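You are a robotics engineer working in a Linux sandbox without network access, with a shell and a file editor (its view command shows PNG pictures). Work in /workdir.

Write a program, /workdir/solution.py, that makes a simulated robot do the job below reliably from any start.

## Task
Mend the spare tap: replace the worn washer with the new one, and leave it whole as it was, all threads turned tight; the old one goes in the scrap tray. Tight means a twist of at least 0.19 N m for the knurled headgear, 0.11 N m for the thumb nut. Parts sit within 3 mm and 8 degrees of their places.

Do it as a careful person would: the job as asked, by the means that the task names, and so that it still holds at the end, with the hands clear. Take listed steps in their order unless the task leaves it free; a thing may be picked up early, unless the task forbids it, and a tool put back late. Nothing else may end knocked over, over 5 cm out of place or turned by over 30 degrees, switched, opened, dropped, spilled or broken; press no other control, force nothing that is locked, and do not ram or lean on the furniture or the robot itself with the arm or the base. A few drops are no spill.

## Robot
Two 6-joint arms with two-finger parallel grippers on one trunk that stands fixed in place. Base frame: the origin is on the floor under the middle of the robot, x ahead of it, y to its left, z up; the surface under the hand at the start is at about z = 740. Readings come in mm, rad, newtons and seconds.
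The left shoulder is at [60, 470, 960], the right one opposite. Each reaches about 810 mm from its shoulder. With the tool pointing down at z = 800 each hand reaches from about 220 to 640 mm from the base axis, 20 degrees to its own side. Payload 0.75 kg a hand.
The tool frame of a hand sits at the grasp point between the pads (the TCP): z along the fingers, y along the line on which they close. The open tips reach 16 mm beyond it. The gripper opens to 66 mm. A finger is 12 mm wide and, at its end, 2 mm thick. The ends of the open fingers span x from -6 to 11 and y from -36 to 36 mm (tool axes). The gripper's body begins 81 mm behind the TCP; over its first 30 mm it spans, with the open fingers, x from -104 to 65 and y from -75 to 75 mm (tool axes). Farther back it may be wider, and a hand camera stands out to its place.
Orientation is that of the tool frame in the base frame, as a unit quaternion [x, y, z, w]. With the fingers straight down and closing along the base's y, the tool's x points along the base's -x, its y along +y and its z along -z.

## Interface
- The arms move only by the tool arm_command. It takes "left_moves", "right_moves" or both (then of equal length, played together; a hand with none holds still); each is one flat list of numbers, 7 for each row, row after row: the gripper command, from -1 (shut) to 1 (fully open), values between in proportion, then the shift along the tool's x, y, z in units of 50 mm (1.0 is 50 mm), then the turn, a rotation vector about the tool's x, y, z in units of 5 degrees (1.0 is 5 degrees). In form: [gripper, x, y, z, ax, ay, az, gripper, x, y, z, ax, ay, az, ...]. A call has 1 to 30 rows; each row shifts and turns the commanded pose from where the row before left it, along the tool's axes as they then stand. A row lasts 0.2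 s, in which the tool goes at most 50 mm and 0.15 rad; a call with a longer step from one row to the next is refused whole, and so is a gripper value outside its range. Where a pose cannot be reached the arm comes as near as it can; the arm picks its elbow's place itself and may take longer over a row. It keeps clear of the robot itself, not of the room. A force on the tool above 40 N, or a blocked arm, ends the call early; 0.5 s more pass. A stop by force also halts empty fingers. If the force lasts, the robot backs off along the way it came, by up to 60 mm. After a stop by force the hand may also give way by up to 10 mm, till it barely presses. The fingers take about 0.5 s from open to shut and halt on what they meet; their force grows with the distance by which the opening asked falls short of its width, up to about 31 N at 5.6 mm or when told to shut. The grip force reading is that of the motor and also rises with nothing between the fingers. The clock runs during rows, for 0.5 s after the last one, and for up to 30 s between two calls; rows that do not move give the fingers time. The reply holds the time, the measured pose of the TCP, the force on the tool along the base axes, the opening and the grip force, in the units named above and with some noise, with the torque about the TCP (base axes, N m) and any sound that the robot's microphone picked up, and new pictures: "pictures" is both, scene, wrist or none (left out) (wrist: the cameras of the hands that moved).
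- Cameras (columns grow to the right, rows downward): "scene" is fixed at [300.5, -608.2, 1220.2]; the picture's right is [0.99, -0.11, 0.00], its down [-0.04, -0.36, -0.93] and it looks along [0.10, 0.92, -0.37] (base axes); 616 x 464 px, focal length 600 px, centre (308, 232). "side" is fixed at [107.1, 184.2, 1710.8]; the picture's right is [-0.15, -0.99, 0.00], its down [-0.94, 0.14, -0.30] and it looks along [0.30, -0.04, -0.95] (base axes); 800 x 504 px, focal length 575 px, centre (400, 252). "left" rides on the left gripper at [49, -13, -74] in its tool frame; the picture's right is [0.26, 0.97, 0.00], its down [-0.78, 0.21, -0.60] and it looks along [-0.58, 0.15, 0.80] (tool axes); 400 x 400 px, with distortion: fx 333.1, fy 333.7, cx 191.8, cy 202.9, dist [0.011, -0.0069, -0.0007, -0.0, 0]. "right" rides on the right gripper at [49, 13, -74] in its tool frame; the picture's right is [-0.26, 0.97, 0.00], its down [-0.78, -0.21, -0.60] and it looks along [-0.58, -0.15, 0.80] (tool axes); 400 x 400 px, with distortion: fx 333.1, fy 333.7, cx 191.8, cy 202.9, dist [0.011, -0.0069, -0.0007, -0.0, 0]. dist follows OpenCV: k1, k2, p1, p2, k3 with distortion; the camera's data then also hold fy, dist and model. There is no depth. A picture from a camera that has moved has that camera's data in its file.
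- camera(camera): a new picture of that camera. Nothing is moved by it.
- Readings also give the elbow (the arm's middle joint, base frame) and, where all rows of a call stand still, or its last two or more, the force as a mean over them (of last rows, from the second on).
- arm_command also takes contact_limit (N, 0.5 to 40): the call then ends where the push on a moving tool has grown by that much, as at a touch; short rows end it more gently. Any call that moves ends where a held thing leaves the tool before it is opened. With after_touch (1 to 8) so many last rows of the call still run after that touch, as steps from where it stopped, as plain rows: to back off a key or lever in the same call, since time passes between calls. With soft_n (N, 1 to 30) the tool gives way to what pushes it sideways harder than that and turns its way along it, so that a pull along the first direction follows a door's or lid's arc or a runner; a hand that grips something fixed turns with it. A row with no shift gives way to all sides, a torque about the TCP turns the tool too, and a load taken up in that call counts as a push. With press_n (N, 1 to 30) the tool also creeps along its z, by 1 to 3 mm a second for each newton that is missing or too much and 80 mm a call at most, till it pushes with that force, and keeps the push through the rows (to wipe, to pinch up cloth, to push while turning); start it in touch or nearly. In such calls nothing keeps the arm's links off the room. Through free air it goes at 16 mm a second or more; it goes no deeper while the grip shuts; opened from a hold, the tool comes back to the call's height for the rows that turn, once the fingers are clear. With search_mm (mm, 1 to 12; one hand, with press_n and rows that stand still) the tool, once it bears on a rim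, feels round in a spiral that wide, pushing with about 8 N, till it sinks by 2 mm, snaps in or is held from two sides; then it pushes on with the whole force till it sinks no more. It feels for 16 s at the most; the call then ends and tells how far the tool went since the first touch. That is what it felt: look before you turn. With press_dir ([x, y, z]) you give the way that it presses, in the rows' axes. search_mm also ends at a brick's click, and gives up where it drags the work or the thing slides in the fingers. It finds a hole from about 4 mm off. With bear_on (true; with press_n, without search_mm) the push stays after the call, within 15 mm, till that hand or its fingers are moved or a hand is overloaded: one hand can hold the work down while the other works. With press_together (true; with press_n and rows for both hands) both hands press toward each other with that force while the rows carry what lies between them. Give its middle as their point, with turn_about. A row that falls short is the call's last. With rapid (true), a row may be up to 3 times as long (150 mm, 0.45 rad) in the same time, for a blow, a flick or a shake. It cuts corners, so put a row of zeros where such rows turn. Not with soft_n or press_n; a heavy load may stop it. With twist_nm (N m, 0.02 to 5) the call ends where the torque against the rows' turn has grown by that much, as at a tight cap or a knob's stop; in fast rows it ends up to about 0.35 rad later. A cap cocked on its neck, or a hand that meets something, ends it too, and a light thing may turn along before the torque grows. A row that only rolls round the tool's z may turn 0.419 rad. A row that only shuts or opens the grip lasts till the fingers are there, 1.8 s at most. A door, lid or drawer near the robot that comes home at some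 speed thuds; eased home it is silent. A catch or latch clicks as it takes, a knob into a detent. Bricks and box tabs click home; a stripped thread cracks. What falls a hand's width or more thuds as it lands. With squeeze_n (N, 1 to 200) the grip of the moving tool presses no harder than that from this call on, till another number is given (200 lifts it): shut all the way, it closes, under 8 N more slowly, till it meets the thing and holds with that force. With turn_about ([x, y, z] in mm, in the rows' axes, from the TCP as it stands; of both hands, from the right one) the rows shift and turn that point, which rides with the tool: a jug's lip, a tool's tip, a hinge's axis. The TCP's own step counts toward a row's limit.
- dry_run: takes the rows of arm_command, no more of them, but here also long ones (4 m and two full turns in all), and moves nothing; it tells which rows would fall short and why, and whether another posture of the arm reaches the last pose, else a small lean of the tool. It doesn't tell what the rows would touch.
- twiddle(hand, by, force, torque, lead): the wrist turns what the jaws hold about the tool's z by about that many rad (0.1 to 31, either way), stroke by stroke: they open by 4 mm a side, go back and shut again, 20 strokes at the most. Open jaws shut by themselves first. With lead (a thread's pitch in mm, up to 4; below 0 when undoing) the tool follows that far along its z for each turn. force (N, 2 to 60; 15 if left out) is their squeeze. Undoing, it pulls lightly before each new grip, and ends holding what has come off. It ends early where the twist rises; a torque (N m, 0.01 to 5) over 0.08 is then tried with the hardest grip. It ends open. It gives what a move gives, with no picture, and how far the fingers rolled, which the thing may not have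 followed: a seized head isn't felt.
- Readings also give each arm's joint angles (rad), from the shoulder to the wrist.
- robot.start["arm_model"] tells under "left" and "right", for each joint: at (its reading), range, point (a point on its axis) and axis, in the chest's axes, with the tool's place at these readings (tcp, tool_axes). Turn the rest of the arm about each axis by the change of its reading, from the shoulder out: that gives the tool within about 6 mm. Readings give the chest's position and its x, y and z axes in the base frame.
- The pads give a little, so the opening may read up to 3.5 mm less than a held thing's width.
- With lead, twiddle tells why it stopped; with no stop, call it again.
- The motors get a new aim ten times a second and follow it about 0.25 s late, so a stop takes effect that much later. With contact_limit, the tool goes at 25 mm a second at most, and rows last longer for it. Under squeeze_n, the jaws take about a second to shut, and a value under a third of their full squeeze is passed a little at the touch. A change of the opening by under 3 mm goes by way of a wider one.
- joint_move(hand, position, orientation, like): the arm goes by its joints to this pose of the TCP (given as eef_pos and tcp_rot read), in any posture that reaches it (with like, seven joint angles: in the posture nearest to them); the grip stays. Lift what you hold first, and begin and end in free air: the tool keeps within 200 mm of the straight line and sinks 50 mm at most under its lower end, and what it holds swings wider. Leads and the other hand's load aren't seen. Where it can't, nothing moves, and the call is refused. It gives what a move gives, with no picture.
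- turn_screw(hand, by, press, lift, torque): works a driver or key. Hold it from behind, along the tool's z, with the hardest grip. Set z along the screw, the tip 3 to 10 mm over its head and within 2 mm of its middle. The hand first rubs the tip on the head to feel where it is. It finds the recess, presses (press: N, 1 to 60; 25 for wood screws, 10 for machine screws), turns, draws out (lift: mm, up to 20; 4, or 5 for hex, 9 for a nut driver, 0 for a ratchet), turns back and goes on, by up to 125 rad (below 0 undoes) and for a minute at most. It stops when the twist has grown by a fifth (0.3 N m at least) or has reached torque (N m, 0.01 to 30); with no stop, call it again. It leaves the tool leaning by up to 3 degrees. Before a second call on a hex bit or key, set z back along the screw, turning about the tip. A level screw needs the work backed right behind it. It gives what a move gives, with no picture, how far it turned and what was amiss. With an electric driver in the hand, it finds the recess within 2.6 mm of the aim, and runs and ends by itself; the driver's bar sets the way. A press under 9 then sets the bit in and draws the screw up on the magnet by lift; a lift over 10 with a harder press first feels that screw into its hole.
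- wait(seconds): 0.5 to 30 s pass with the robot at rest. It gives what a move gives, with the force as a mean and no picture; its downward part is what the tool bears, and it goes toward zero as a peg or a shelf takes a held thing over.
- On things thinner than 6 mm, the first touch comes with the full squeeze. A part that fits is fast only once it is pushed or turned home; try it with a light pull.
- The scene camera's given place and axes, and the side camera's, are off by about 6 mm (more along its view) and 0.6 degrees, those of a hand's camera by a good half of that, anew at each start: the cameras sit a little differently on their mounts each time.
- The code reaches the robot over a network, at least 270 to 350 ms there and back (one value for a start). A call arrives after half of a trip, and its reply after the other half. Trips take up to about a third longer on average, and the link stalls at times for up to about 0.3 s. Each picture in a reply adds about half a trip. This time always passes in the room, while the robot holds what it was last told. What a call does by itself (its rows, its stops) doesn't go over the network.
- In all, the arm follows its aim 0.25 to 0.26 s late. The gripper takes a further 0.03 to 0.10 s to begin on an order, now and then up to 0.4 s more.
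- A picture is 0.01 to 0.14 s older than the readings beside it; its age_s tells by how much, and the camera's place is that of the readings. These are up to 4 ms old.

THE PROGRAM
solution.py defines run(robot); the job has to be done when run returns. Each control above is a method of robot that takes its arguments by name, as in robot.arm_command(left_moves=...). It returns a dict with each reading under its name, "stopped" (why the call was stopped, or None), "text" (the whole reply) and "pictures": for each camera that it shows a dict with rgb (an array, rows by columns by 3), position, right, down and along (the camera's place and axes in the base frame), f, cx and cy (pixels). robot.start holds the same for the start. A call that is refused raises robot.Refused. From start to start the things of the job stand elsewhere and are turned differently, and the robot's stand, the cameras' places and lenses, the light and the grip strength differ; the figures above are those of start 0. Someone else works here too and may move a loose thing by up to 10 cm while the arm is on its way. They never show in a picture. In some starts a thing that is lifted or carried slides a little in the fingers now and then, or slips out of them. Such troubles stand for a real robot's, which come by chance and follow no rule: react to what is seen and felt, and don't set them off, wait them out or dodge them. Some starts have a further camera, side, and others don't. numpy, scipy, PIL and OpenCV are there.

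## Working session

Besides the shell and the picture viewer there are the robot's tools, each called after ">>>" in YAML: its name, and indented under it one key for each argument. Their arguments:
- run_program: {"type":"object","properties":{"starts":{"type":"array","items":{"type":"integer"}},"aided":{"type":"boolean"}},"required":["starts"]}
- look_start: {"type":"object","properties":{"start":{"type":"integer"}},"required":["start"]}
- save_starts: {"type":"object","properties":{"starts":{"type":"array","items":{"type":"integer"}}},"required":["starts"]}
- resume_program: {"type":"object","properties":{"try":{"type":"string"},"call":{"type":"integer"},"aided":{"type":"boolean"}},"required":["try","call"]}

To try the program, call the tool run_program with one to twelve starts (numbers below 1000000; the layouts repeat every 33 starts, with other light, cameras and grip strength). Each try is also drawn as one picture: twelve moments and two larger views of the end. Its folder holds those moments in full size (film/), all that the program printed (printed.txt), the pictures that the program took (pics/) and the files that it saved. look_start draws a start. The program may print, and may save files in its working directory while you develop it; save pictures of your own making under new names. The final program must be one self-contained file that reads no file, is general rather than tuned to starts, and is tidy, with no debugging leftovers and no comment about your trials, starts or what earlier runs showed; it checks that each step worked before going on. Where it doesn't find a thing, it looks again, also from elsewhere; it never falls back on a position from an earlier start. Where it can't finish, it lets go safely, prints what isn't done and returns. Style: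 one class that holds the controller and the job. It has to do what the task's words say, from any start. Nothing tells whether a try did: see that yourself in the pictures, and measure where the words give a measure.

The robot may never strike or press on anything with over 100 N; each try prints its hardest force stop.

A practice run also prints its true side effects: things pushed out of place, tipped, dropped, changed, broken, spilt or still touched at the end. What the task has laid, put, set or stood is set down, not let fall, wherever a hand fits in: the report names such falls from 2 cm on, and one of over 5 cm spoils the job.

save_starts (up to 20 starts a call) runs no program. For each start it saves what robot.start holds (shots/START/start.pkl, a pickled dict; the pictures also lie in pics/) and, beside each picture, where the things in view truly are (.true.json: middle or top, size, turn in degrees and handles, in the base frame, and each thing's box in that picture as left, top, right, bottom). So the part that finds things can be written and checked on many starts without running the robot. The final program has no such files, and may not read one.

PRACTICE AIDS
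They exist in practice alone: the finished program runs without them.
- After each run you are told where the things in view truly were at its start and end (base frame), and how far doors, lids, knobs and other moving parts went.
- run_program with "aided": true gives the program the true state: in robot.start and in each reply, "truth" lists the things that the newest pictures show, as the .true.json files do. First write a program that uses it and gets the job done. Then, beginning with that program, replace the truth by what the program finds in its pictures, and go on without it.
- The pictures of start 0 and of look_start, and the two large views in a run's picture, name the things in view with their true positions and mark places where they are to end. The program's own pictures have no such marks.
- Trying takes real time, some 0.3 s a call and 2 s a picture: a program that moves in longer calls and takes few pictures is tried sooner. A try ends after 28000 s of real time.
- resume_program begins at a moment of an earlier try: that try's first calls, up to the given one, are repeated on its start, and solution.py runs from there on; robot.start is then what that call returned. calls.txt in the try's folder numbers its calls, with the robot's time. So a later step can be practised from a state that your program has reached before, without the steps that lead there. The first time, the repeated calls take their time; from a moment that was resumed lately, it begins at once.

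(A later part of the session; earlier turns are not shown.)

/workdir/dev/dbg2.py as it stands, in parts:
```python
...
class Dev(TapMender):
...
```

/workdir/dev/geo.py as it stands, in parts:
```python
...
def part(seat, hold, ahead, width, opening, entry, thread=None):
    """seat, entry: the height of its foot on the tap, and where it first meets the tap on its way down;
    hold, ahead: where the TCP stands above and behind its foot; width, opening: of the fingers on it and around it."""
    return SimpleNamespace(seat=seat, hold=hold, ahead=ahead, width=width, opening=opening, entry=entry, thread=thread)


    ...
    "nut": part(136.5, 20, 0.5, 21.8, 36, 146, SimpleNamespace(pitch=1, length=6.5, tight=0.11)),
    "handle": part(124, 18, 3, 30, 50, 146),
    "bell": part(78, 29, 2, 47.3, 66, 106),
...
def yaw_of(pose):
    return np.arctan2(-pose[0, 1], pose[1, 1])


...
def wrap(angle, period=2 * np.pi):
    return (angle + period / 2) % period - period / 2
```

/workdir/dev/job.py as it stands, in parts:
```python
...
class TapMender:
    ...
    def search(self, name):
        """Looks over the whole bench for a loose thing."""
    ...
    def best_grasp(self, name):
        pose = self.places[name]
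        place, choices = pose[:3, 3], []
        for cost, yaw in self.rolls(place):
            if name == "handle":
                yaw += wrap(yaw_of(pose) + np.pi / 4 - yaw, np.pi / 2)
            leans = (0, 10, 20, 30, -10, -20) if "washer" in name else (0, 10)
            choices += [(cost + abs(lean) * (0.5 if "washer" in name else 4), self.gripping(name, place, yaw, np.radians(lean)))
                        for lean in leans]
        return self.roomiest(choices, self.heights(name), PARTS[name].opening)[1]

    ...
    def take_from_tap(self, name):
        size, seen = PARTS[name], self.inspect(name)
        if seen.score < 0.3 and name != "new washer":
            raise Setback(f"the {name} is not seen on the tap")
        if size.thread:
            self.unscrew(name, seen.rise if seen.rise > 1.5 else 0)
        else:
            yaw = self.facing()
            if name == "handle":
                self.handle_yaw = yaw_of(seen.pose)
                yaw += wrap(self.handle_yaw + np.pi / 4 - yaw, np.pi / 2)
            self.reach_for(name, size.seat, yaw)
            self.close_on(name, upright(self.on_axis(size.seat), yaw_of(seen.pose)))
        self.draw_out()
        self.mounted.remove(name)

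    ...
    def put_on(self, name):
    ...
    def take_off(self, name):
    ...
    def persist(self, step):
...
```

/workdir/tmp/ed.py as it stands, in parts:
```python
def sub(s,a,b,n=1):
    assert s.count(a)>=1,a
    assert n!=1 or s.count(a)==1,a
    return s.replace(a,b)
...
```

```bash
cd /workdir; cat dev/see.py
```

```text
from geo import *


def lathe(*profile):
    """Points of a convex turned body, given as (radius, height) pairs."""
    angles = np.arange(48) * np.pi / 24
    return np.vstack([np.c_[r * np.cos(angles), r * np.sin(angles), np.full(48, z)] for r, z in profile])


def block(xs, ys, zs, rounding=None):
    corners = np.array(np.meshgrid(xs, ys, zs), float).reshape(3, -1).T
    return corners if rounding is None else (corners[:, None] + rounding[::3]).reshape(-1, 3)


def ball(radius):
    return lathe(*[(radius * np.cos(a), radius * np.sin(a)) for a in np.linspace(-1.4, 1.4, 7)])


def cross(base):
    arm = block((10, 26.3), (-1.9, 1.9), (base + 4.1, base + 7.9), ball(3.7))
    arms = [("red", arm @ turn(UP * k * np.pi / 2)) for k in range(4)]
    return [("red", lathe((11.5, base), (11.5, base + 12.4)))] + arms


def washer(colour, foot):
    return [(colour, lathe((12.6, 6), (12.6, 8))), (foot, lathe((12.5, 0), (12.5, 6))),
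            (colour, lathe((5.6, 8), (5.6, 38), (4.6, 39)))]


# A shape is a list of convex pieces, each with its colour (None: any), standing on z = 0.
SHAPES = {
    "nut": [("brass", lathe((11.4, 0), (11.4, 14), (7, 16))), ("blue", lathe((6.05, 16.5)))],
    "handle": cross(0) + [(None, block((-4.9, 4.9), (-4.9, 4.9), (12.5,)))],
    "bell": [("pale", lathe((17, 36.3), (13, 39), (7, 40))), ("dull", lathe((7, 40.1))),
             (None, lathe((24, 0), (24, 24), (21, 33), (17, 36.3)))],
    "headgear": [("brass", lathe((19.2, 8), (19.2, 22))), ("brass", lathe((13, 0), (13, 8))),
                 ("brass", lathe((12, 22), (12, 35), (9, 38))), ("brass", lathe((6, 38), (6, 54))),
                 ("brass", block((-4, 4), (-4, 4), (54, 66))), ("brass", lathe((2.9, 66), (2.9, 75), (2, 76)))],
    "worn washer": washer("green", None),
    "new washer": washer("brass", None),
    "tray": [("dark", block((-32, 32), (-49.5, 49.5), (0, 26), lathe((10, 0))))],
    "body": [("blue", block((-30, 95), (-45, 45), (0, 5))), ("blue", block((18, 42), (-67, 67), (0, 3))),
             (None, lathe((20, 5), (25, 72), (25, 78))), (None, lathe((27, 5), (18, 66)) + [62, 0, 0]),
             (None, block((0, 62), (-18, 18), (25, 70))), ("brass", block((-55, -25), (-4, 4), (50, 58))),
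             (None, block((-75, -20), (-11, 11), (25, 60)))],
}
SHAPES["spindle"] = SHAPES["headgear"][:2:-1]
SHAPES["tap"] = SHAPES["body"] + cross(124) + [(None, lathe((24, 78), (24, 112))), (None, lathe((12, 137), (12, 153)))]
SQUARE_TURNS = np.radians(np.arange(0, 90, 1.5))


def height_of(name):
    return max(points[:, 2].max() for _, points in SHAPES[name])


def radius_of(name):
    return max(np.hypot(points[:, 0], points[:, 1]).max() for _, points in SHAPES[name])


def rests(name):
    """The ways in which a thing may stand on the bench."""
    yaws = np.arange(0, {"handle": 90, "tray": 180, "tap": 360}.get(name, 1), 15)
    return [upright(UP * BENCH, yaw) for yaw in np.radians(yaws)]


def ramp(values, low, high):
    return np.clip((values - low) / (high - low), 0, 1)


def colour_maps(smooth):
    """How much each pixel looks like each material, with the bench's wood as the white balance."""
    r, g, b = smooth.transpose(2, 0, 1)
    wooden = (r > 1.27 * b) & (r < 2.2 * b) & (r < 1.45 * g) & (g > 60)
    levels = np.log(smooth + 6)
    r, light, b = (levels - np.median(levels[wooden] if wooden.sum() > 500 else levels.reshape(-1, 3), axis=0)).transpose(2, 0, 1)
    warm, yellow = r - light, light - b
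    red, blue = ramp(warm, 0.3, 0.6), ramp(-yellow, 0.26, 0.42)
    grey = ramp(-yellow - warm, 0.12, 0.24) * (1 - blue)
    pale = grey * ramp(light, -0.6, -0.3)
    glare = ramp(g, 215, 240) * ramp(light, 0.3, 0.45) * np.maximum(ramp(yellow, -0.14, -0.08), ramp(cv2.blur(pale, (61, 61)), 0.25, 0.15))
    return {"red": red, "blue": blue, "green": ramp(-warm, 0.24, 0.4) * ramp(yellow, -0.25, -0.15),
            "brass": np.maximum(ramp(yellow, 0.06, 0.26) * (1 - red) * ramp(warm, -0.3, -0.2), glare),
            "pale": pale, "dull": 1 - pale, "dark": grey * ramp(-light, -0.1, 0.1),
            "wood": ramp(-abs(yellow) - abs(warm), -0.2, -0.14) * ramp(light, -0.8, -0.6)}


def make_view(picture):
    rgb = np.asarray(picture["rgb"], np.float32)
    smooth = cv2.GaussianBlur(rgb, (0, 0), 0.7)
    return SimpleNamespace(
        smooth=smooth, maps=colour_maps(smooth),
        given=frame(picture["position"], square([picture[k] for k in ("right", "down", "along")])),
        focal=np.array([picture["f"], picture.get("fy", picture["f"])]),
        centre=np.array([picture["cx"], picture["cy"]]), dist=np.array(picture.get("dist", np.zeros(5)), float))


def finger_depths(view, camera, width):
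    """For each pixel, the depth at which a finger blocks the sight; camera is in the tool's frame."""
    pixels = np.indices(view.smooth.shape[:2])[::-1].transpose(1, 2, 0)
    rays = np.dstack([(pixels - view.centre) / view.focal, np.ones(pixels.shape[:2])]) @ camera[:3, :3].T
    depths = np.full(pixels.shape[:2], np.inf)
    for side in (-1, 1):
        faces = np.array([[0, -side, -0.09], [0, side, 0.42], [-1, 0, 0.34], [1, 0, 0.24], [0, 0, 1]])
        limits = np.array([-1.2 - width / 2, 9.2 + width / 2, 7.5, 12.8, 16])
        slopes = rays @ faces.T
        crossings = (limits - faces @ camera[:3, 3]) / np.where(slopes == 0, 1e-9, slopes)
        near, far = np.where(slopes < 0, crossings, 0).max(-1), np.where(slopes < 0, np.inf, crossings).min(-1)
        depths = np.minimum(depths, np.where(near < far, near, np.inf))
    return depths


def project(view, points, camera=None):
    camera = view.pose if camera is None else camera
    local = (np.asarray(points, float) - camera[:3, 3]) @ camera[:3, :3]
    depth = np.maximum(local[..., 2], 1.0)
    x, y = np.clip(local[..., 0] / depth, -2, 2), np.clip(local[..., 1] / depth, -2, 2)
    k1, k2, p1, p2, k3 = view.dist
    r = x * x + y * y
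    gain = 1 + r * (k1 + r * (k2 + r * k3))
    bent = [x * gain + 2 * p1 * x * y + p2 * (r + 2 * x * x), y * gain + p1 * (r + 2 * y * y) + 2 * p2 * x * y]
    return np.stack(bent, -1) * view.focal + view.centre


def on_level(view, pixel, height):
    flat = cv2.undistortPoints(((np.asarray(pixel, float) - view.centre) / view.focal).reshape(1, 1, 2), np.eye(3), view.dist)
    ray = view.pose[:3, :3] @ np.r_[flat.ravel(), 1]
    return view.pose[:3, 3] + ray * (height - view.pose[2, 3]) / min(ray[2], -0.05)


def depth_of(points, camera):
    return (points - camera[:3, 3]) @ camera[:3, 2]


def sample(image, pixels, order=1):
    return ndimage.map_coordinates(image, [pixels[..., 1], pixels[..., 0]], order=order, mode="nearest")


def inside(view, pixels):
    return ((pixels > 3) & (pixels < np.array(view.smooth.shape[1::-1]) - 4)).all(-1)


def unblocked(view, camera, points, tangents):
    shown = sample(view.blocked, project(view, points, camera), 0) > depth_of(points, camera)
    return points[shown], tangents[shown]


def find_edges(view, camera, points, tangents, reach, signal, inner, outer, channels=None):
    """Looks across an outline (inside on the tangent's left) for a drop in signal from an inner to an outer area.
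    The edge is then put where the channels (or else the signal) change fastest."""
    pixels = project(view, points, camera)
    along = project(view, points + 0.1 * tangents, camera) - pixels
    normals = along[:, ::-1] * [-1, 1] / (np.linalg.norm(along, axis=1, keepdims=True) + 1e-9)
    steps = np.arange(-reach - 3, reach + 3.01, 0.5)
    track = pixels[:, None] + normals[:, None] * steps[:, None]
    values = sample(signal, track)
    drop = np.roll(values, 2, 1) - np.roll(values, -2, 1)
    valid = (np.roll(sample(inner, track), 5, 1) > 0.5) & (np.roll(sample(outer, track), -5, 1) > 0.5)
    valid &= inside(view, track) & (drop >= np.roll(drop, 1, 1)) & (drop >= np.roll(drop, -1, 1))
    valid[:, :6] = valid[:, -6:] = False
    best = np.where(valid, drop * (1 - 0.4 * abs(steps) / reach), 0).argmax(1)
    rows = np.arange(len(best))
    found = valid[rows, best] & (drop[rows, best] > 0.04)
    change = sum(np.gradient(sample(channel, track), axis=1) ** 2 for channel in channels or [signal])
    best = (change * (abs(np.arange(len(steps)) - best[:, None]) <= 3)).argmax(1).clip(1, len(steps) - 2)
    before, peak, after = (change[rows, best + i] for i in (-1, 0, 1))
    shift = steps[best] + 0.25 * np.clip((before - after) / (before - 2 * peak + after - 1e-9), -1, 1)
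    return np.c_[points, pixels + normals * shift[:, None], normals][found & (peak >= before) & (peak >= after)]


def misfit(view, camera, edges):
    return ((project(view, edges[:, :3], camera) - edges[:, 3:5]) * edges[:, 5:]).sum(1)


def line(start, end, count, trim=0.08):
    start, end = np.array(start, float), np.array(end, float)
    points = start + (end - start) * np.linspace(trim, 1 - trim, count)[:, None]
    return points, np.tile((end - start) / np.linalg.norm(end - start), (count, 1))


def ring(centre, radius):
    spokes = lathe((1, 0))[::3]
    return np.array(centre) + radius * spokes, np.cross(UP, spokes)


def outline(pieces):
    return [np.vstack(column) for column in zip(*pieces)]


def plate_edges(view, camera, reach):
    """Edges of the blue base plate, its lugs, its screws and the nut's blue dot; camera is in the tap's frame."""
    sides = []
    for x0, x1, y0, y1, top, skip in ((-30, 95, -44.9, 44.9, 5, None), (18, 42, 45, 67, 3.1, 0), (18, 42, -67, -45, 3.1, 2)):
        corners = np.array([[x0, y0], [x1, y0], [x1, y1], [x0, y1], [x0, y0]], float)
        for i in set(range(4)) - {skip}:
            a, b = corners[i:i + 2]
            height = 1.9 if (camera[:2, 3] - a) @ [b[1] - a[1], a[0] - b[0]] > 0 else top
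            sides.append(line([*a, height], [*b, height], int(np.linalg.norm(b - a) / 3.3)))
    red, blueness = view.smooth[..., 0] / 255, (view.smooth[..., 2] - view.smooth[..., 0]) / 255
    blue, wood = view.maps["blue"], view.maps["wood"]
    sides, screws, dot = (unblocked(view, camera, *outline(pieces)) for pieces in (
        sides, [ring((30, y, 6.4), 4.45) for y in (-57, 57)], [ring((0, 0, 153), 6)]))
    return np.vstack([find_edges(view, camera, *sides, reach, blueness, blue, wood),
                      find_edges(view, camera, *screws, reach, red, red + 0.15, blue),
                      find_edges(view, camera, *dot, reach, blueness, blue, 1 - blue)])


def finger_edges(view, camera, reach):
    pieces = []
    for side in (-1, 1):
        path = np.array([[12.5, 10.4, -4.7], [8.45, 2, 15.3], [8.45, 0, 15.3], [-1.5, 0, 15.3], [-8.3, 1.8, -4.7]])
        path[:, 1] = side * (path[:, 1] + view.width / 2)
        pieces += [line(*path[i:i + 2][::side], 10, 0.15) for i in (0, 2, 3)]
    light = view.smooth.max(-1) / 255
    return find_edges(view, camera, *outline(pieces), reach, -light, 0.775 - light, light + 0.165)


def draw(view, camera, shape):
    """Which piece of a shape shows at each pixel (-1: none), and the corners of each piece's outline."""
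    labels, hulls = np.full(view.smooth.shape[:2], -1, np.int16), {}
    offsets = [points.mean(0) - camera[:3, 3] for _, points in shape]
    for index in np.argsort([-abs(offset[2]) - 0.01 * np.linalg.norm(offset) for offset in offsets]):
        points = shape[index][1]
        pixels = project(view, points, camera)
        hull = cv2.convexHull(pixels.astype(np.float32), clockwise=True, returnPoints=False).ravel()
        cv2.fillConvexPoly(labels, np.rint(pixels[hull] * 16).astype(np.int32), int(index), shift=4)
        hulls[index] = points[hull]
    return labels, hulls


def shape_edges(view, camera, reach, shape):
    """The edges found where a shape's pieces border on another colour."""
    labels, hulls = draw(view, camera, shape)
    names = np.array([name or "any" for name, _ in shape] + ["around"])
    spacing = 2.5 * depth_of(np.zeros(3), camera) / view.focal[0]
    edges = [np.zeros((0, 7))]
    for index, hull in hulls.items():
        name = names[index]
        if name == "any":
            continue
        loop = np.vstack([hull, hull[:1]])
        way = np.r_[0, np.linalg.norm(np.diff(loop, axis=0), axis=1).cumsum()]
        marks = np.arange(0, way[-1], spacing)
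        points, ahead = (np.transpose([np.interp(marks + on, way, column, period=way[-1]) for column in loop.T]) for on in (0, 0.2))
        pixels = project(view, points, camera)
        along = project(view, ahead, camera) - pixels
        across = 2 * along[:, ::-1] * [-1, 1] / (np.linalg.norm(along, axis=1, keepdims=True) + 1e-9)
        beyond = names[sample(labels, pixels + across, 0)]
        shown = (sample(labels, pixels - across, 0) == index) & (beyond != name) & (beyond != "any")
        shown &= (beyond == "around") | (index > 0)
        colour = view.maps[name]
        edges.append(find_edges(view, camera, *unblocked(view, camera, points[shown], (ahead - points)[shown] * 5), reach,
                                colour, colour, 1 - colour, cv2.split(view.smooth)))
    return np.vstack(edges)


def stencil(view, camera, shape):
    """The areas (colour, mask) that a shape would show, and the band around it."""
    labels = draw(view, camera, shape)[0]
    names = np.array([name or "any" for name, _ in shape] + ["around"])
    areas = [(name, (names == name)[labels]) for name in sorted(set(names) - {"any", "around"})]
    away = cv2.distanceTransform((labels < 0).astype(np.uint8), cv2.DIST_L2, 3)
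    return areas, (away > 1) & (away < 2.5 + 3 * view.focal[0] / max(depth_of(np.zeros(3), camera), 50))


def likeness(view, camera, shape):
    """From 0 to 1: how well the picture agrees with a shape; camera is in the shape's frame."""
    areas, band = stencil(view, camera, shape)
    middle = shape[0][1].mean(0)
    clear = view.blocked > depth_of(middle, camera) + 10
    if not inside(view, project(view, middle, camera)) or not (band & clear).any():
        return 0.0
    shares = [view.maps[name][area & clear].sum() / max((area & clear).sum(), 0.5 * area.sum(), 1) for name, area in areas]
    framed = inside(view, project(view, np.vstack([points for _, points in shape]), camera)).mean()
    return float(np.prod(shares) ** (1 / len(shares)) * (1 - view.maps[shape[0][0]][band & clear].mean()) * framed ** 0.5)


def fit_pose(view, guess, doubt, measure, reaches, camera_of=lambda pose: pose, noise=0.33):
    """Moves a pose, by about doubt at most, until a known outline lies on the edges in a picture."""
    x = np.zeros(6)
    for reach in reaches:
        edges = measure(view, camera_of(nudged(guess, x * doubt)), reach)
        if len(edges) < 12:
            return None

        def residuals(x):
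            return np.r_[misfit(view, camera_of(nudged(guess, x * doubt)), edges) * 2 / reach / noise, x]
        x = least_squares(residuals, x, loss="soft_l1", max_nfev=20).x
    pose = nudged(guess, x * doubt)
    errors = misfit(view, camera_of(pose), edges)
    good = abs(errors) < 2.5 * noise
    return SimpleNamespace(pose=pose, edges=edges[good], errors=errors[good], count=good.sum(), share=good.mean())


def weighed(view, fit, scatter):
    """A fitted camera pose, freed of its first guess, and a matrix that turns a departure from it into deviations."""
    steps = np.r_[0.01, 0.01, 0.01, 1e-4, 1e-4, 1e-4]
    slopes = np.array([misfit(view, nudged(fit.pose, step), fit.edges) - fit.errors for step in np.diag(steps)]).T / steps / 0.3
    information = slopes.T @ slopes + np.diag(1e-4 / scatter ** 2)
    weight = np.linalg.inv(np.linalg.inv(information) + np.diag(scatter ** 2))
    return nudged(fit.pose, -np.linalg.solve(information, slopes.T @ fit.errors / 0.3)), np.linalg.cholesky((weight + weight.T) / 2).T


def fit_shape(view, shape, guess, doubt, camera, reaches):
    """The fitted pose of a shape, given in the same frame as the camera, with its likeness."""
    def camera_of(pose):
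        return np.linalg.inv(pose) @ camera
    fit = fit_pose(view, guess, doubt, partial(shape_edges, shape=shape), reaches, camera_of, 0.8)
    pose = fit.pose if fit else guess
    return SimpleNamespace(pose=pose, score=likeness(view, camera_of(pose), shape) if fit else 0.0, fit=fit)


def slide(view, shape, pose):
    """Shifts a shape along the bench to where its colours match best nearby."""
    areas, band = stencil(view, np.linalg.inv(pose) @ view.pose, shape)
    left, top, width, height = cv2.boundingRect(band.astype(np.uint8))
    if not width:
        return 0.0, pose
    margin = min(width, height) // 3 + 4
    layers = [(name, area / max(area.sum(), 1) / len(areas)) for name, area in areas] + [(shape[0][0], band / -band.sum())]
    response = 0
    for name, weights in layers:
        colour = np.pad(np.where(np.isinf(view.blocked), view.maps[name], 0.3), margin, constant_values=0.3)
        response = response + cv2.matchTemplate(
            colour[top:top + height + 2 * margin, left:left + width + 2 * margin].astype(np.float32),
            weights[top:top + height, left:left + width].astype(np.float32), cv2.TM_CCORR)
    _, score, _, corner = cv2.minMaxLoc(response)
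    middle = carry(pose, shape[0][1].mean(0))
    return score, frame(on_level(view, project(view, middle) + corner - margin, middle[2]) - middle) @ pose


def locate(view, shape, rests):
    """The likely poses, best first, of a shape that rests in one of the given ways."""
    name, points = shape[0]
    middle = carry(rests[0], points.mean(0))
    size = 0.25 * np.ptp(points, axis=0).max() * view.focal[0] / (view.pose[2, 3] - middle[2])
    heat = cv2.GaussianBlur(view.maps[name] * np.isinf(view.blocked).astype(np.float32), (0, 0), size)
    peaks = np.argwhere((heat == ndimage.maximum_filter(heat, int(3 * size) + 1)) & (heat > 0.2))
    found = []
    for pixel in sorted(peaks, key=lambda peak: -heat[tuple(peak)])[:10]:
        spot = on_level(view, pixel[::-1], middle[2])
        starts = [frame((spot - carry(rest, points.mean(0))) * [1, 1, 0]) @ rest for rest in rests]
        score, pose = max((slide(view, shape, start) for start in starts), key=lambda result: result[0])
        if score > 0.25:
            doubt = np.r_[5, 5, 1e-3, 1e-5, 1e-5, 0.15 if len(rests) > 1 else 1e-5]
            found.append(fit_shape(view, shape, slide(view, shape, pose)[1], doubt, view.pose, (6, 3, 2)))
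    return sorted(found, key=lambda sighting: -sighting.score)


def screen(view, shape, pose):
    """Counts what lies behind a known thing, and the thing itself, as hidden."""
    covered = cv2.dilate((draw(view, np.linalg.inv(pose) @ view.pose, shape)[0] >= 0).astype(np.uint8), np.ones((7, 7)))
    view.blocked = np.where(covered, 0, view.blocked)


def square_scores(view, foot):
    """How well the edges of the spindle's square show at each of SQUARE_TURNS, for a headgear standing at foot."""
    camera = frame(-foot) @ view.pose
    scores, light = [], np.log(view.smooth.sum(-1) + 30)
    for angle in SQUARE_TURNS:
        corners = np.array([[4, 4, 0], [-4, 4, 0], [-4, -4, 0], [4, -4, 0]]) @ turn(-UP * angle)
        facing = [(camera[:3, 3] - (a + b) / 2) @ (a + b) > 0 for a, b in zip(corners, np.roll(corners, -1, 0))]
        pieces = []
        for i, (a, b) in enumerate(zip(corners, np.roll(corners, -1, 0))):
            pieces += [line(a + UP * z, b + UP * z, 10, 0.1) for z in (54, 65.7) if facing[i]]
            pieces += [line(a + UP * 54, a + UP * 66, 10, 0.1)] * int(facing[i] or facing[i - 1])
        points, tangents = outline(pieces)
        pixels = project(view, points, camera)
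        along = project(view, points + 0.1 * tangents, camera) - pixels
        normals = along[:, ::-1] * [-1, 1] / np.linalg.norm(along, axis=1, keepdims=True)
        track = sample(light, pixels[:, None] + normals[:, None] * np.arange(-3, 3.1, 0.5)[:, None])
        steps = np.clip(track[:, 3:] - track[:, :-3], -0.25, 0.25).reshape(len(pieces), 10, -1)
        lengths = np.linalg.norm(along, axis=1).reshape(-1, 10).mean(1)
        scores.append(np.average(abs(steps.mean(1)).max(1), weights=lengths))
    return np.array(scores)
```

View /workdir/start0/pics/000_scene.png

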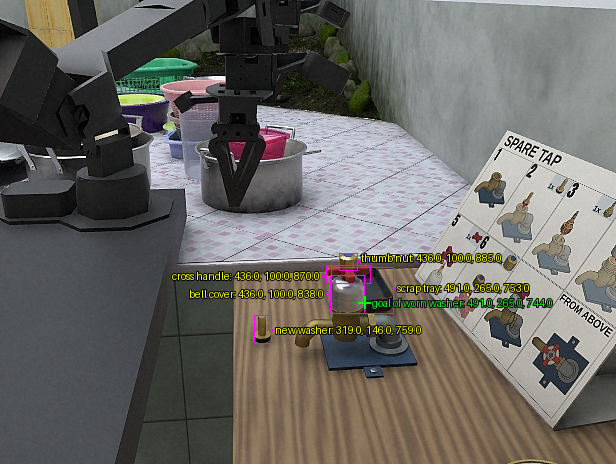

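```bash
cd /workdir; cat tools/lg.sh tools/ev.sh tmp/ed.py tmp/show.py tools/vw.py; tools/ev.sh runs/031_start*; grep -n "MARK\|X " runs/031_start14/log.txt | head -40
```

```text
#!/bin/bash
# lg.sh run from_call to_call [extra exclude pattern]
awk -v a=$2 -v b=$3 '{n=substr($1,2)+0; if(n>=a&&n<=b)print}' runs/$1/log.txt | grep -vE "> (set_grip|settle|roll|close_on|has_slid|spot|comes_up|sink|free_place|best_grasp)|< set_grip|MARK${4:+|$4}" | sed -E 's/ +/ /g; s/\[ /[/g; s/ \]/]/g; s/ F\[/ F[/; s/ j5 / j/; s/^\[([0-9]+) [0-9]+s\]/\1/' | sed -E 's/ l\[[^]]*\]> j/> j/; s/\] \[[^]]*\] </] </; s/· //' | cut -c1-150
#!/bin/bash
for d in "$@"; do echo -n "$(basename $d): "; grep -E "> offer|< goes_on|X (take_off|put_on|get_bear|withdraw)|> search|!!|Traceback" $d/log.txt | grep -v "torque grew" | sed -E 's/.*> offer (new )?/|/; s/.*goes_on True.*/T/; s/.*goes_on False.*/f/; s/^\[([0-9]+).*> search (.*)/search@\1(\2)/; s/^\[([0-9]+).*X [a-z_]+ (.*)/X@\1(\2)/; s/^\[([0-9]+).*!!(.{60}).*/!!@\1\2/' | tr '\n' ' '; tail -1 $d/printed.txt; done
def sub(s,a,b,n=1):
    assert s.count(a)>=1,a
    assert n!=1 or s.count(a)==1,a
    return s.replace(a,b)
def cut(s,a,b,new):
    assert s.count(a)==1,a
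    i=s.index(a); j=s.index(b,i); return s[:i]+new+s[j:]
import sys; sys.path.insert(0,'/workdir/tools')
from vw import *
ims=[]
cols=int(sys.argv[1]); k=float(sys.argv[2])
for a in sys.argv[3:]:
    run,ks=a.split(':')
    for n in ks.split(','):
        v=view(run,int(n)); im=cv2.resize(v.rgb,None,fx=k,fy=k,interpolation=cv2.INTER_CUBIC).clip(0,255).astype(np.uint8)
        cv2.putText(im,f'{run[-7:]} {n}',(3,14),0,0.5,(255,255,255),1); ims.append(im)
tile(ims,cols)
import sys,pickle,glob; sys.path[:0]=['/workdir/dev','/workdir/tools']
import numpy as np, cv2
from types import SimpleNamespace
np.set_printoptions(precision=2,suppress=True,linewidth=200)
def load(f):
    v=SimpleNamespace(**pickle.load(open(f,'rb'))); v.rgb=v.rgb.astype(np.float32); v.smooth=cv2.GaussianBlur(v.rgb,(0,0),0.7); v.name=f; return v
def tr(v,name):
    for t in getattr(v,'tr',None) or []:
        if t['name']==name: return t
def tile(ims,cols,f='/workdir/tmp/a.png'):
    h=max(i.shape[0] for i in ims); w=max(i.shape[1] for i in ims); M=np.zeros((h*((len(ims)+cols-1)//cols),w*cols,3),np.uint8)
    for k,i in enumerate(ims): M[k//cols*h:k//cols*h+i.shape[0],k%cols*w:k%cols*w+i.shape[1]]=np.clip(i,0,255)
    cv2.imwrite(f,M[...,::-1])
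def prep(f):
    import see
    v=load(glob.glob(f)[0] if '*' in f else f); v.maps=see.colour_maps(v.smooth)
    v.cam=np.linalg.inv(v.tool)@v.pose; v.blocked=see.finger_depths(v,v.cam,v.width); return v
def overlay(v,shape,pose,fit=None,k=1,im=None):
    import see
    im=cv2.resize(v.rgb,None,fx=k,fy=k,interpolation=cv2.INTER_CUBIC).clip(0,255).astype(np.uint8) if im is None else im
    if shape is not None:
      cam=np.linalg.inv(pose)@v.pose
      for h in see.draw(v,cam,shape)[1].values():
        cv2.polylines(im,[np.rint(((see.project(v,h,cam)+.5)*k-.5)*16).astype(np.int32)],True,(0,255,255),1,cv2.LINE_AA,4)
    if fit is not None:
        for p in fit.edges[:,3:5]: cv2.circle(im,tuple(np.rint((p+.5)*k-.5).astype(int)),1,(255,0,255),-1)
    return im
def view(run,k):
    import see
    v=SimpleNamespace(**pickle.load(open(f'/workdir/runs/{run}/v{k:03d}.pkl','rb'))); v.smooth=v.smooth.astype(np.float32); v.rgb=v.smooth
    v.maps=see.colour_maps(v.smooth); v.blocked=see.finger_depths(v,v.camera,v.width); v.name=f'{run}/{k}'; return v
031_start0: |washer T |headgear T |bell T |handle T |nut T calls 505 looks 55 clock 1116.6
031_start1: |washer T |headgear T |bell T |handle T |nut T calls 500 looks 55 clock 1085.5
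031_start11: |washer T |headgear T |bell T |handle T |nut T calls 511 looks 56 clock 1112.7
031_start12: |washer T |headgear T |bell T |handle T |nut T calls 491 looks 55 clock 1066.3
031_start13: !!@113 arm_command {'stopped': 'stopped in row 9 (left hand): the  X@113(the handle slipped from the fingers) search@116(handle) |washer T |headgear T |bell T |handle T |nut T calls 523 looks 61 clock 1104.8
031_start14: !!@115 arm_command {'stopped': 'stopped in row 11 (left hand): the X@115(the handle slipped from the fingers) search@118(handle) !!@132 arm_command {'stopped': 'stopped in row 10 (left hand): the X@132(the handle slipped from the fingers) search@135(handle) !!@149 arm_command {'stopped': 'stopped in row 6 (left hand): the  X@149(the handle slipped from the fingers) search@152(handle) X@170(the fingers missed the handle) !!@193 arm_command {'stopped': 'stopped in row 9 (left hand): the  X@193(the handle slipped from the fingers) calls 197 looks 39 clock 437.4
031_start15: |washer T |headgear T |bell T |handle T |nut T calls 494 looks 55 clock 1073.8
031_start16: |washer T |headgear T |bell T |handle T |nut T calls 491 looks 55 clock 1057.2
031_start17: search@203(tray) |washer T |headgear T |bell T |handle T |nut T calls 507 looks 57 clock 1074.2
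031_start5: |washer T |headgear T |bell T |handle T |nut T calls 516 looks 55 clock 1061.3
031_start6: |washer T |headgear T |bell T |handle T |nut T calls 488 looks 55 clock 1035.1
031_start7: |washer T |headgear T |bell f T search@399(handle) |handle T |nut T !!@513 arm_command {'stopped': 'stopped in row 11 (left hand): the X@513(the nut slipped from the fingers) X@517(the nut is not seen on the tap) X@518(the nut is not seen on the tap) X@522(the nut is not seen on the tap) X@523(the nut is not seen on the tap) X@527(the nut is not seen on the tap) X@528(the nut is not seen on the tap) X@532(the nut is not seen on the tap) X@533(the nut is not seen on the tap) calls 537 looks 70 clock 1153.7
78:[33 78s]    MARK take_off ('nut',) 33
241:[101 240s]    MARK take_off ('handle',) 101
273:[115 272s]      X set_aside the handle slipped from the fingers
274:[115 272s]    X take_off the handle slipped from the fingers
278:[117 274s]    MARK take_off ('handle',) 117
313:[132 305s]      X set_aside the handle slipped from the fingers
314:[132 305s]    X take_off the handle slipped from the fingers
318:[134 308s]    MARK take_off ('handle',) 134
349:[149 338s]      X fetch the handle slipped from the fingers
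350:[149 338s]    X take_off the handle slipped from the fingers
354:[151 342s]    MARK take_off ('handle',) 151
389:[170 383s]        X close_on the fingers missed the handle
390:[170 383s]      X fetch the fingers missed the handle
391:[170 383s]    X take_off the fingers missed the handle
395:[172 387s]    MARK take_off ('handle',) 172
437:[193 428s]      X set_aside the handle slipped from the fingers
438:[193 428s]    X take_off the handle slipped from the fingers
440:[194 428s]    MARK withdraw () 194
```

```bash
cd /workdir; tools/lg.sh 031_start14 101 117; grep -h "!!" runs/031_start14/log.txt runs/031_start7/log.txt | grep -v "torque grew"| cut -c1-400; ls runs/031_start14 | head -100 | tr '\n' ' '; cat runs/031_start14/printed.txt
```

```text
101 move [-1.07 0. -1.52] <[-57.59 94. 44.34] y34> j1.35 F[1.1 -1.6 -1.1] Mz 0.0 w 36.6
101 < set_aside note (61, np.int64(0))
101 > take_off handle
101 > take_from_tap handle
101 > inspect handle
102 move [2. -0.9 0.66] <[-59.54 94.87 173.34] y34> j1.36 F[-2. 3. -1.7] Mz -0.08 w 36.6
103 move [0.7 -0.84 0.22] <[-4.08 12.32 173.78] y-73> j-0.45 F[-4.4 4.3 -1.3] Mz -0.02 w 36.6
104 look 19 handle [0. 0.] z124.0 y-90.0 t0
104 > recentre view19
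104 < recentre tap [436.22 95.24]
104 < inspect {pose=<[-0.08 -0.06 124.68] y-1 l[0. -0.]> score=0.93 rise=0.68} 
104 > reach_for handle 124 -0.80
106 move [-0.57 1.7 0.41] <[2.64 -3.86 173.59] y-46> j0.05 F[4.1 -3.6 0.5] Mz 0.03 w 49.7
107 move [0.12 2.38 -1.84] <[1.99 -4.47 163.84] y-46> j0.05 F[0.8 -2. 1.5] Mz 0.08 w 49.7
108 trim [0.04 0.25 1.24] <[2.08 -2.47 160.76] y-46> j0.05 F[3. -3.2 0.6] Mz 0.01 w 49.7
109 move [0.38 -2.64 1.14] <[1.78 0.42 140.86] y-46> j0.05 F[-4.8 6. -1.3] Mz -0.05 w 49.7
110 trim [0.06 0.71 1.15] <[2.1 -2.77 140.85] y-46> j0.05 F[-0.3 -0.2 0.3] Mz 0.02 w 49.7
111 < close_on in_hand [2.75 0.16 17.03] tilt [-0.03 -0.41] part <[0. 0. 124.] y-1 l[0. 0.]> w 30.1 
111 > draw_out
112 move [-0.28 -0.3 3.46] <[2.17 -1.68 148.24] y-45> j0.05 F[4.1 -4.1 -0.2] Mz -0.02 w 30.1
113 move [0.19 -0.47 2.14] <[1.72 -1.58 160.22] y-45> j0.05 F[4.5 -4.8 -0.8] Mz 0.01 w 30.1
114 move [0.4 0.07 1.] <[1.48 -2.07 172.03] y-45> j0.05 F[2.6 -2.3 -0.4] Mz -0.01 w 30.1
114 > set_aside
114 < free_place <[-58.91 178.28 17.04] y-32 l[-0.19 -0.37]> 
115 !! arm_command {'stopped': 'stopped in row 11 (left hand): the held thing left the tool; the commanded pose is now the measured one', 'stopped in 
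115 X set_aside the handle slipped from the fingers
115 X take_off the handle slipped from the fingers
116 look 20 handle [-16.5 74.1] z-1.0 y-90.0 t6
116 > back_off
117 move [-0.09 1.1 0.2] <[-19.33 101.01 176.28] y-40> j0.02 F[-4.52 3.83 -0.46] Mz -0.08 w 0.0
117 > take_off handle
117 > fetch handle
[115 272s]        !! arm_command {'stopped': 'stopped in row 11 (left hand): the held thing left the tool; the commanded pose is now the measured one', 'stopped in row 11 (left hand)': 'the held thing left the tool; the commanded pose is now the measured one'}
[132 305s]        !! arm_command {'stopped': 'stopped in row 10 (left hand): the held thing left the tool; the commanded pose is now the measured one', 'heard': 'thud', 'stopped in row 10 (left hand)': 'the held thing left the tool; the commanded pose is now the measured one'}
[149 338s]        !! arm_command {'stopped': 'stopped in row 6 (left hand): the held thing left the tool; the commanded pose is now the measured one', 'stopped in row 6 (left hand)': 'the held thing left the tool; the commanded pose is now the measured one'}
[193 428s]        !! arm_command {'stopped': 'stopped in row 9 (left hand): the held thing left the tool; the commanded pose is now the measured one', 'stopped in row 9 (left hand)': 'the held thing left the tool; the commanded pose is now the measured one'}
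[513 1120s]          !! arm_command {'stopped': 'stopped in row 11 (left hand): the held thing left the tool; the commanded pose is now the measured one', 'stopped in row 11 (left hand)': 'the held thing left the tool; the commanded pose is now the measured one'}
calls.txt drives.pkl film film.png log.txt o017.jpg o019.jpg o023.jpg o024.jpg o028.jpg o029.jpg o033.jpg o037.jpg o038.jpg pics printed.txt solution.py state_101.pkl state_117.pkl state_134.pkl state_151.pkl state_172.pkl state_194.pkl state_33.pkl v001.pkl v002.pkl v003.pkl v004.pkl v005.pkl v006.pkl v007.pkl v008.pkl v009.pkl v010.pkl v011.pkl v012.pkl v013.pkl v014.pkl v015.pkl v016.pkl v017.pkl v018.pkl v019.pkl v020.pkl v021.pkl v022.pkl v023.pkl v024.pkl v025.pkl v026.pkl v027.pkl v028.pkl v029.pkl v030.pkl v031.pkl v032.pkl v033.pkl v034.pkl v035.pkl v036.pkl v037.pkl v038.pkl v039.pkl Trying again, because the handle slipped from the fingers.
Trying again, because the handle slipped from the fingers.
Trying again, because the handle slipped from the fingers.
Trying again, because the fingers missed the handle.
Stopped because the handle slipped from the fingers. Not done: taking off the handle, taking off the bell, taking off the headgear, taking off the worn washer, fitting the new washer, fitting the headgear, fitting the bell, fitting the handle, fitting the nut.
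calls 197 looks 39 clock 437.4
```

```bash
cd /workdir; python tmp/show.py 3 1.3 031_start14:20,21,22,23,24,25
```

```text
(no output)
```

View /workdir/tmp/a.png

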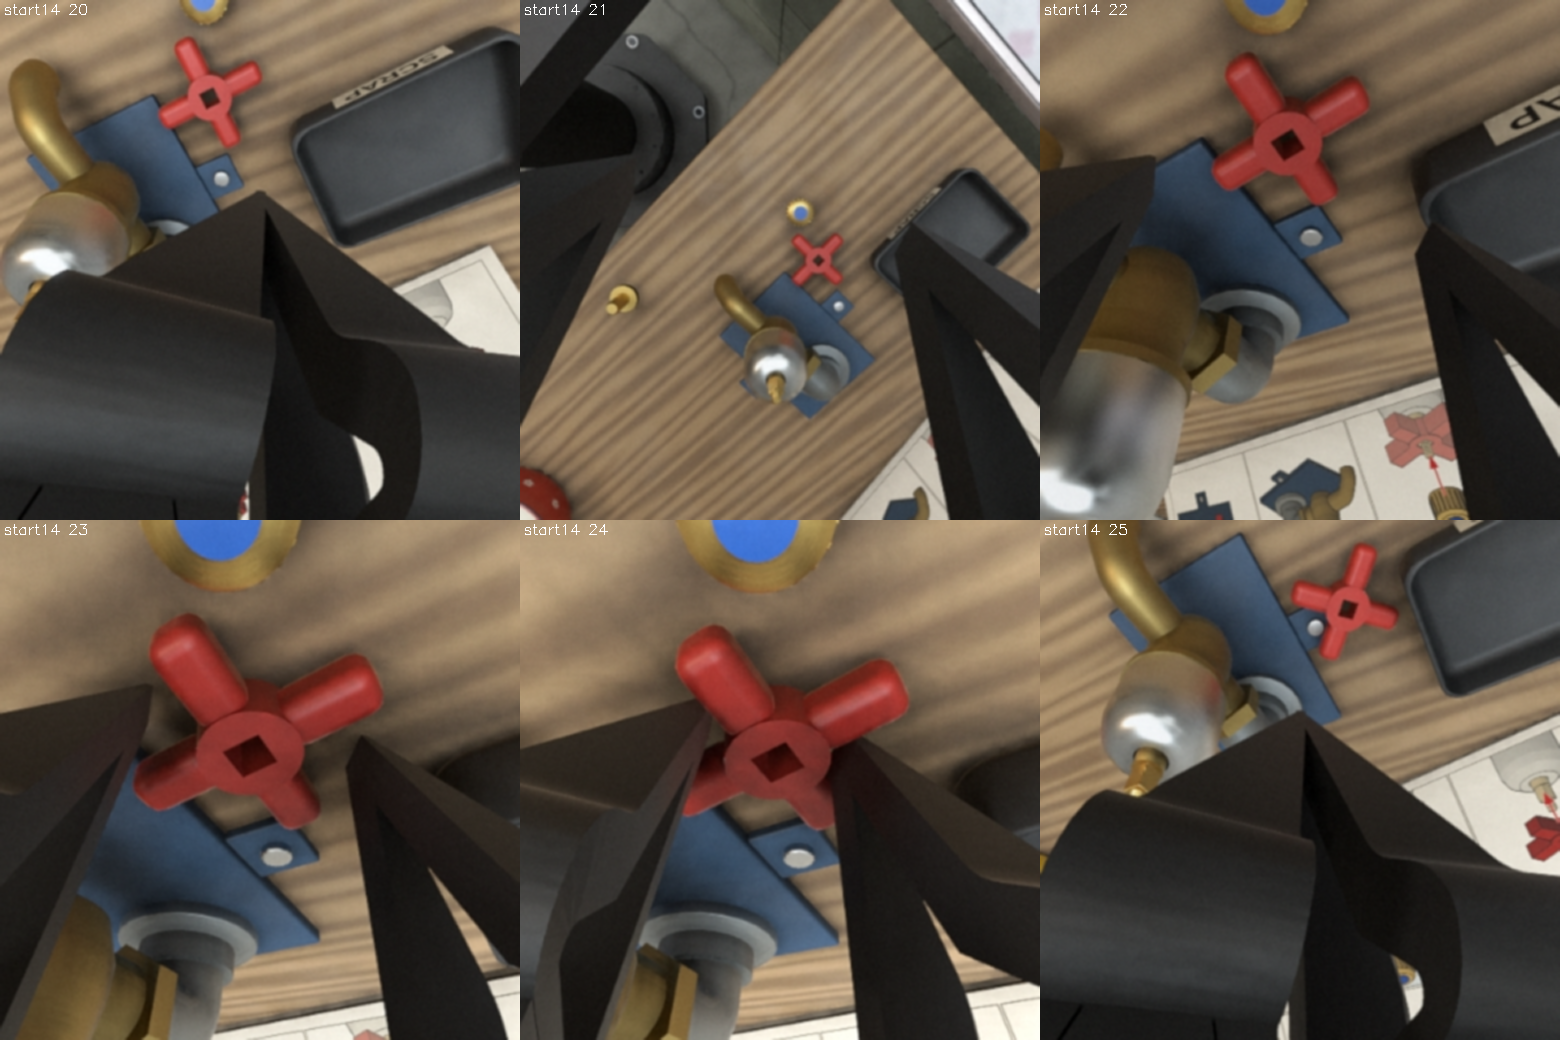

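```bash
cd /workdir; cat > tmp/hw.py <<'E'
import re,sys
for d in sys.argv[1:]:
    on=False; out=[]; 
    for l in open(d+'/log.txt'):
        m=re.match(r'\[(\d+) (\d+)s\]',l)
        if '> close_on handle' in l: on=True; out.append(f'\n   @{m.group(1)}:'); t0=int(m.group(2))
        if on:
            w=re.search(r' w (-?[\d.]+)',l)
            if w:
                w=float(w.group(1))
                if w>40 or w<5: on=False
                out.append(f'{w}')
            if ' X ' in l: on=False; out.append('SLIP')
    print(d,' '.join(out))
E
python tmp/hw.py runs/031_start*; cat tools/err.py
```

```text
runs/031_start0 
   @100: 28.9 28.9 28.7 28.5 28.5 28.4 28.4 28.4 28.4 28.4 28.4 28.4 28.4 28.4 28.3 50.3 
   @390: 29.1 29.1 28.9 28.8 28.8 28.7 28.7 28.7 28.7 28.7 28.7 28.7 28.7 28.7 28.7 28.7 28.7 28.7 28.7 28.6 28.7 28.7 28.6 28.6 49.6
runs/031_start1 
   @111: 29.2 29.2 28.9 28.9 28.6 28.6 28.6 28.6 28.6 28.6 28.6 49.6 
   @385: 28.9 28.9 28.9 28.6 28.6 28.6 28.6 28.6 28.6 28.6 28.6 28.6 28.6 28.6 28.6 28.6 28.6 28.6 28.6 49.6
runs/031_start11 
   @107: 29.0 29.0 28.8 28.8 28.6 28.6 28.6 28.6 28.6 28.6 28.6 28.6 28.6 28.6 28.6 49.7 
   @398: 29.2 29.2 29.0 28.8 28.6 28.6 28.6 28.6 28.6 28.6 28.6 28.6 28.6 28.6 28.6 28.6 28.6 28.6 28.6 28.6 49.7
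runs/031_start12 
   @100: 28.8 28.8 28.6 28.4 28.4 28.3 28.3 28.3 28.3 28.3 28.3 28.3 50.2 
   @381: 28.8 28.8 28.6 28.4 28.4 28.4 28.4 28.4 28.4 28.4 28.4 28.4 28.4 28.4 28.4 28.4 28.4 28.4 28.4 28.4 50.4
runs/031_start13 
   @105: 29.3 29.3 29.3 29.0 29.0 28.7 28.7 SLIP 
   @127: 28.7 28.7 28.4 28.4 28.4 28.4 28.4 28.4 28.1 28.1 28.1 50.2 
   @403: 27.8 27.8 28.1 28.1 28.1 28.1 28.1 28.1 28.1 28.1 28.1 28.1 28.1 28.1 28.1 27.8 27.8 27.8 27.8 27.8 27.8 27.8 27.8 49.9
runs/031_start14 
   @110: 30.1 30.1 30.1 30.1 30.1 SLIP 
   @128: 30.1 30.1 30.1 SLIP 
   @146: 30.8 30.8 SLIP 
   @168: 19.6 49.7 
   @189: 29.9 29.9 29.7 SLIP
runs/031_start15 
   @109: 29.2 29.2 28.8 28.8 28.8 28.8 28.8 28.8 28.8 28.8 28.8 28.8 28.8 28.8 28.8 28.8 49.6 
   @384: 30.8 30.8 30.4 30.4 29.6 29.6 29.6 29.6 29.6 29.6 29.6 29.6 29.6 29.6 29.6 29.6 29.6 29.6 50.4
runs/031_start16 
   @96: 29.2 29.2 29.0 28.8 28.8 28.8 28.6 28.6 28.6 28.6 28.6 28.6 28.6 28.6 28.6 49.6 
   @375: 30.8 30.8 29.8 29.8 29.8 29.8 29.8 29.8 29.8 29.8 29.8 29.8 29.8 29.8 29.8 29.8 29.8 29.8 29.8 29.8 29.8 29.8 49.8
runs/031_start17 
   @100: 29.0 29.0 28.8 28.8 28.8 28.8 28.8 28.8 28.8 28.8 28.8 49.6 
   @394: 28.4 28.4 28.2 28.0 28.0 28.0 28.0 28.0 28.0 28.0 28.0 28.0 28.0 28.0 28.0 28.0 28.0 28.0 28.0 28.0 50.0
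runs/031_start5 
   @117: 30.7 30.7 30.7 30.7 30.7 30.7 30.7 30.7 30.7 30.7 30.7 30.7 49.7 
   @402: 29.1 29.1 28.9 28.6 28.6 28.6 28.6 28.6 28.6 28.6 28.6 28.6 28.6 28.6 28.6 28.6 28.6 28.6 28.6 28.6 28.6 49.7
runs/031_start6 
   @104: 29.4 29.4 29.4 29.4 29.1 29.1 29.1 29.1 29.1 29.1 29.1 29.1 29.1 29.1 29.1 50.2 
   @374: 29.1 29.1 28.8 28.8 28.8 28.8 28.8 28.8 28.5 28.5 28.5 28.5 28.5 28.5 28.5 28.5 28.5 28.5 28.5 28.5 28.5 28.5 49.6
runs/031_start7 
   @103: 29.0 29.0 29.0 28.7 28.7 28.7 28.7 28.7 28.7 28.7 28.7 28.7 28.7 28.7 49.5 
   @416: 29.0 29.0 28.7 28.4 28.4 28.4 28.4 28.4 28.4 28.4 28.4 28.4 28.4 28.4 28.4 28.4 28.4 28.4 28.4 28.4 28.4 50.2
import sys,glob,pickle,re; sys.path[:0]=['/workdir/dev','/workdir/tools']
import numpy as np
from geo import *
np.set_printoptions(precision=1,suppress=True,linewidth=200)
TN={'nut':'thumb nut','handle':'cross handle','bell':'bell cover','headgear':'knurled headgear','worn washer':'worn washer','new washer':'new washer','tray':'scrap tray'}
SH=np.array([60,470.])
def rows(run):
    out=[]
    for f in sorted(glob.glob(f'{run}/v*.pkl')):
        v=pickle.load(open(f,'rb'))
        if not v['held']: continue
        p=v['tool']@v['in_hand']; rel=p[:3,3]-v['tap'][:3,3]
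        if np.hypot(*rel[:2])>10: continue
        t=[t for t in v['tr'] if t['name']==TN[v['held']]]
        if not t: continue
        t=t[0]; b=lambda q:np.arctan2(*(q[:2]-SH)[::-1])
        R=turn(UP*(b(v['tap'][:3,3])-b(v['true_tap'])))
        tru=R@np.r_[np.array(t['centre'][:2])-v['true_tap'][:2],t['foot_top_z'][0]-740]
        h={'nut':8,'handle':6,'bell':20,'headgear':38,'worn washer':20,'new washer':20}[v['held']]
        est=rel+np.r_[p[:2,2]*h,0]
        e=tru-est
        out.append((v['k'],v['held'],np.degrees(yaw_of(v['tool'])-b(v['tap'][:3,3])),turn(-UP*b(v['tap'][:3,3]))@e,turn(-UP*yaw_of(v['tool']))@e,t['tilt']))
    return out
if __name__=='__main__':
  for run in sys.argv[1:]:
    print(run.split('/')[-1]); last=None; acc=[]
    R=rows(run); groups=[]
    for r in R:
        if groups and groups[-1][-1][1]==r[1] and r[0]-groups[-1][-1][0]==1: groups[-1].append(r)
        else: groups.append([r])
    for g in groups:
        g2=g[:2]
        print(f'  {g[0][0]:3d} {g[0][1]:12s} n{len(g)} roll {g[0][2]:5.0f} radial/lat/z',np.mean([r[3] for r in g2],0),'fwd/left',np.mean([r[4] for r in g2],0)[:2],'tilt',[r[5] for r in g2])
```

```bash
cd /workdir; cp dev/job.py tmp/job_031.py; cp dev/geo.py tmp/geo_031.py; cp dev/see.py tmp/see_031.py
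python - <<'E'
import sys; sys.path.insert(0,'tmp')
from ed import *
s=open('dev/job.py').read()
s=sub(s,"yaw += wrap(yaw_of(pose) + np.pi / 4 - yaw, np.pi / 2)","yaw += wrap(yaw_of(pose) - yaw, np.pi / 2)")
s=sub(s,"yaw += wrap(self.handle_yaw + np.pi / 4 - yaw, np.pi / 2)","yaw += wrap(self.handle_yaw - yaw, np.pi / 2)")
open('dev/job.py','w').write(s)
s=open('dev/geo.py').read()
s=sub(s,'part(124, 18, 3, 30, 50, 146)','part(124, 17, 3, 59, 66, 146)')
open('dev/geo.py','w').write(s)
E
cat solution.py
cat > solution.py <<'E'
import sys; sys.path.insert(0,'/workdir/dev')
from dbg2 import *
def run(robot):
    e=Dev(robot,'/workdir/runs/031_start14/state_101.pkl')
    try:
        e.persist(lambda: e.take_off('handle'))
        for i in range(3):
            e.persist(lambda: e.put_on('handle'))
            e.persist(lambda: e.take_off('handle'))
    except Exception: print(traceback.format_exc()[-600:])
    print('calls',e.n,'looks',e.k,'clock',e.now['clock'])
E
```

```text
import sys; sys.path.insert(0,'/workdir/dev')
from dbg2 import run
```

>>> resume_program:
  try: "031_start14"
  call: 101
  aided: true

```text
start 14: the program ran to its end; ended at 505 s after 128 calls; force stops 0; side effects: none; picture: runs/032_start14/film.png
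truly, at the start (base frame, mm): new washer middle [316.0, 21.0, 759.0], turned -55.0 degrees; bell cover middle [436.0, 100.0, 838.0], turned -90.0 degrees; cross handle middle [436.0, 100.0, 870.0], turned -90.0 degrees; thumb nut middle [436.0, 100.0, 885.0], turned -90.0 degrees; scrap top [491.0, 265.0, 744.0], turned -88.0 degrees; scrap tray middle [491.0, 265.0, 753.0], turned -88.0 degrees; red tin middle [391.0, -235.0, 763.0], turned 0.0 degrees; tap leaflet middle [716.0, 110.0, 873.0], turned -80.0 degrees
truly, at the end (base frame, mm): new washer middle [316.0, 21.0, 759.0], turned -55.0 degrees; bell cover middle [436.0, 100.0, 838.0], turned -90.0 degrees; cross handle middle [354.0, 321.0, 746.0], turned -79.0 degrees; knurled headgear middle [436.0, 100.0, 848.0], turned -90.0 degrees; thumb nut middle [376.0, 193.0, 748.0], turned 19.0 degrees; scrap top [491.0, 265.0, 744.0], turned -88.0 degrees; scrap tray middle [491.0, 265.0, 753.0], turned -88.0 degrees; long spoon middle [334.0, -451.0, 757.0], turned -90.0 degrees; spoon rest middle [334.0, -448.0, 748.0], turned -90.0 degrees; rice rack middle [431.0, -375.0, 755.0], turned -90.0 degrees; red tin middle [391.0, -235.0, 763.0], turned 0.0 degrees; divider middle [441.0, -541.0, 755.0], turned -30.0 degrees; tap leaflet middle [716.0, 110.0, 873.0], turned -80.0 degrees
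Trying again, because the handle slipped from the fingers.
Trying again, because the handle slipped from the fingers.
Trying again, because the handle slipped from the fingers.
Trying again, because the handle slipped from the fingers.
/workdir/dev/job.py", line 161, in move
    self.drive(joints, speed, free)
    ~~~~~~~~~~^^^^^^^^^^^^^^^^^^^^^
  File "/workdir/dev/dbg2.py", line 52, in drive
    r=super().drive(joints,*a,**k); rec.update(q1=A.joints.copy(),aim1=A.aim.copy(),ok=r)
  File "/workdir/dev/job.py", line 150, in drive
    if not self.play(rows + self.still(2) + self.rows_to(joints + SAG)):
           ~~~~~~~~~^^^^^^^^^^^^^^^^^^^^^^^^^^^^^^^^^^^^^^^^^^^^^^^^^^^
  File "/workdir/dev/job.py", line 137, in play
    raise Setback(f"the {name} slipped from the fingers")
geo.Setback: the handle slipped from the fingers

calls 229 looks 56 clock 504.0
```

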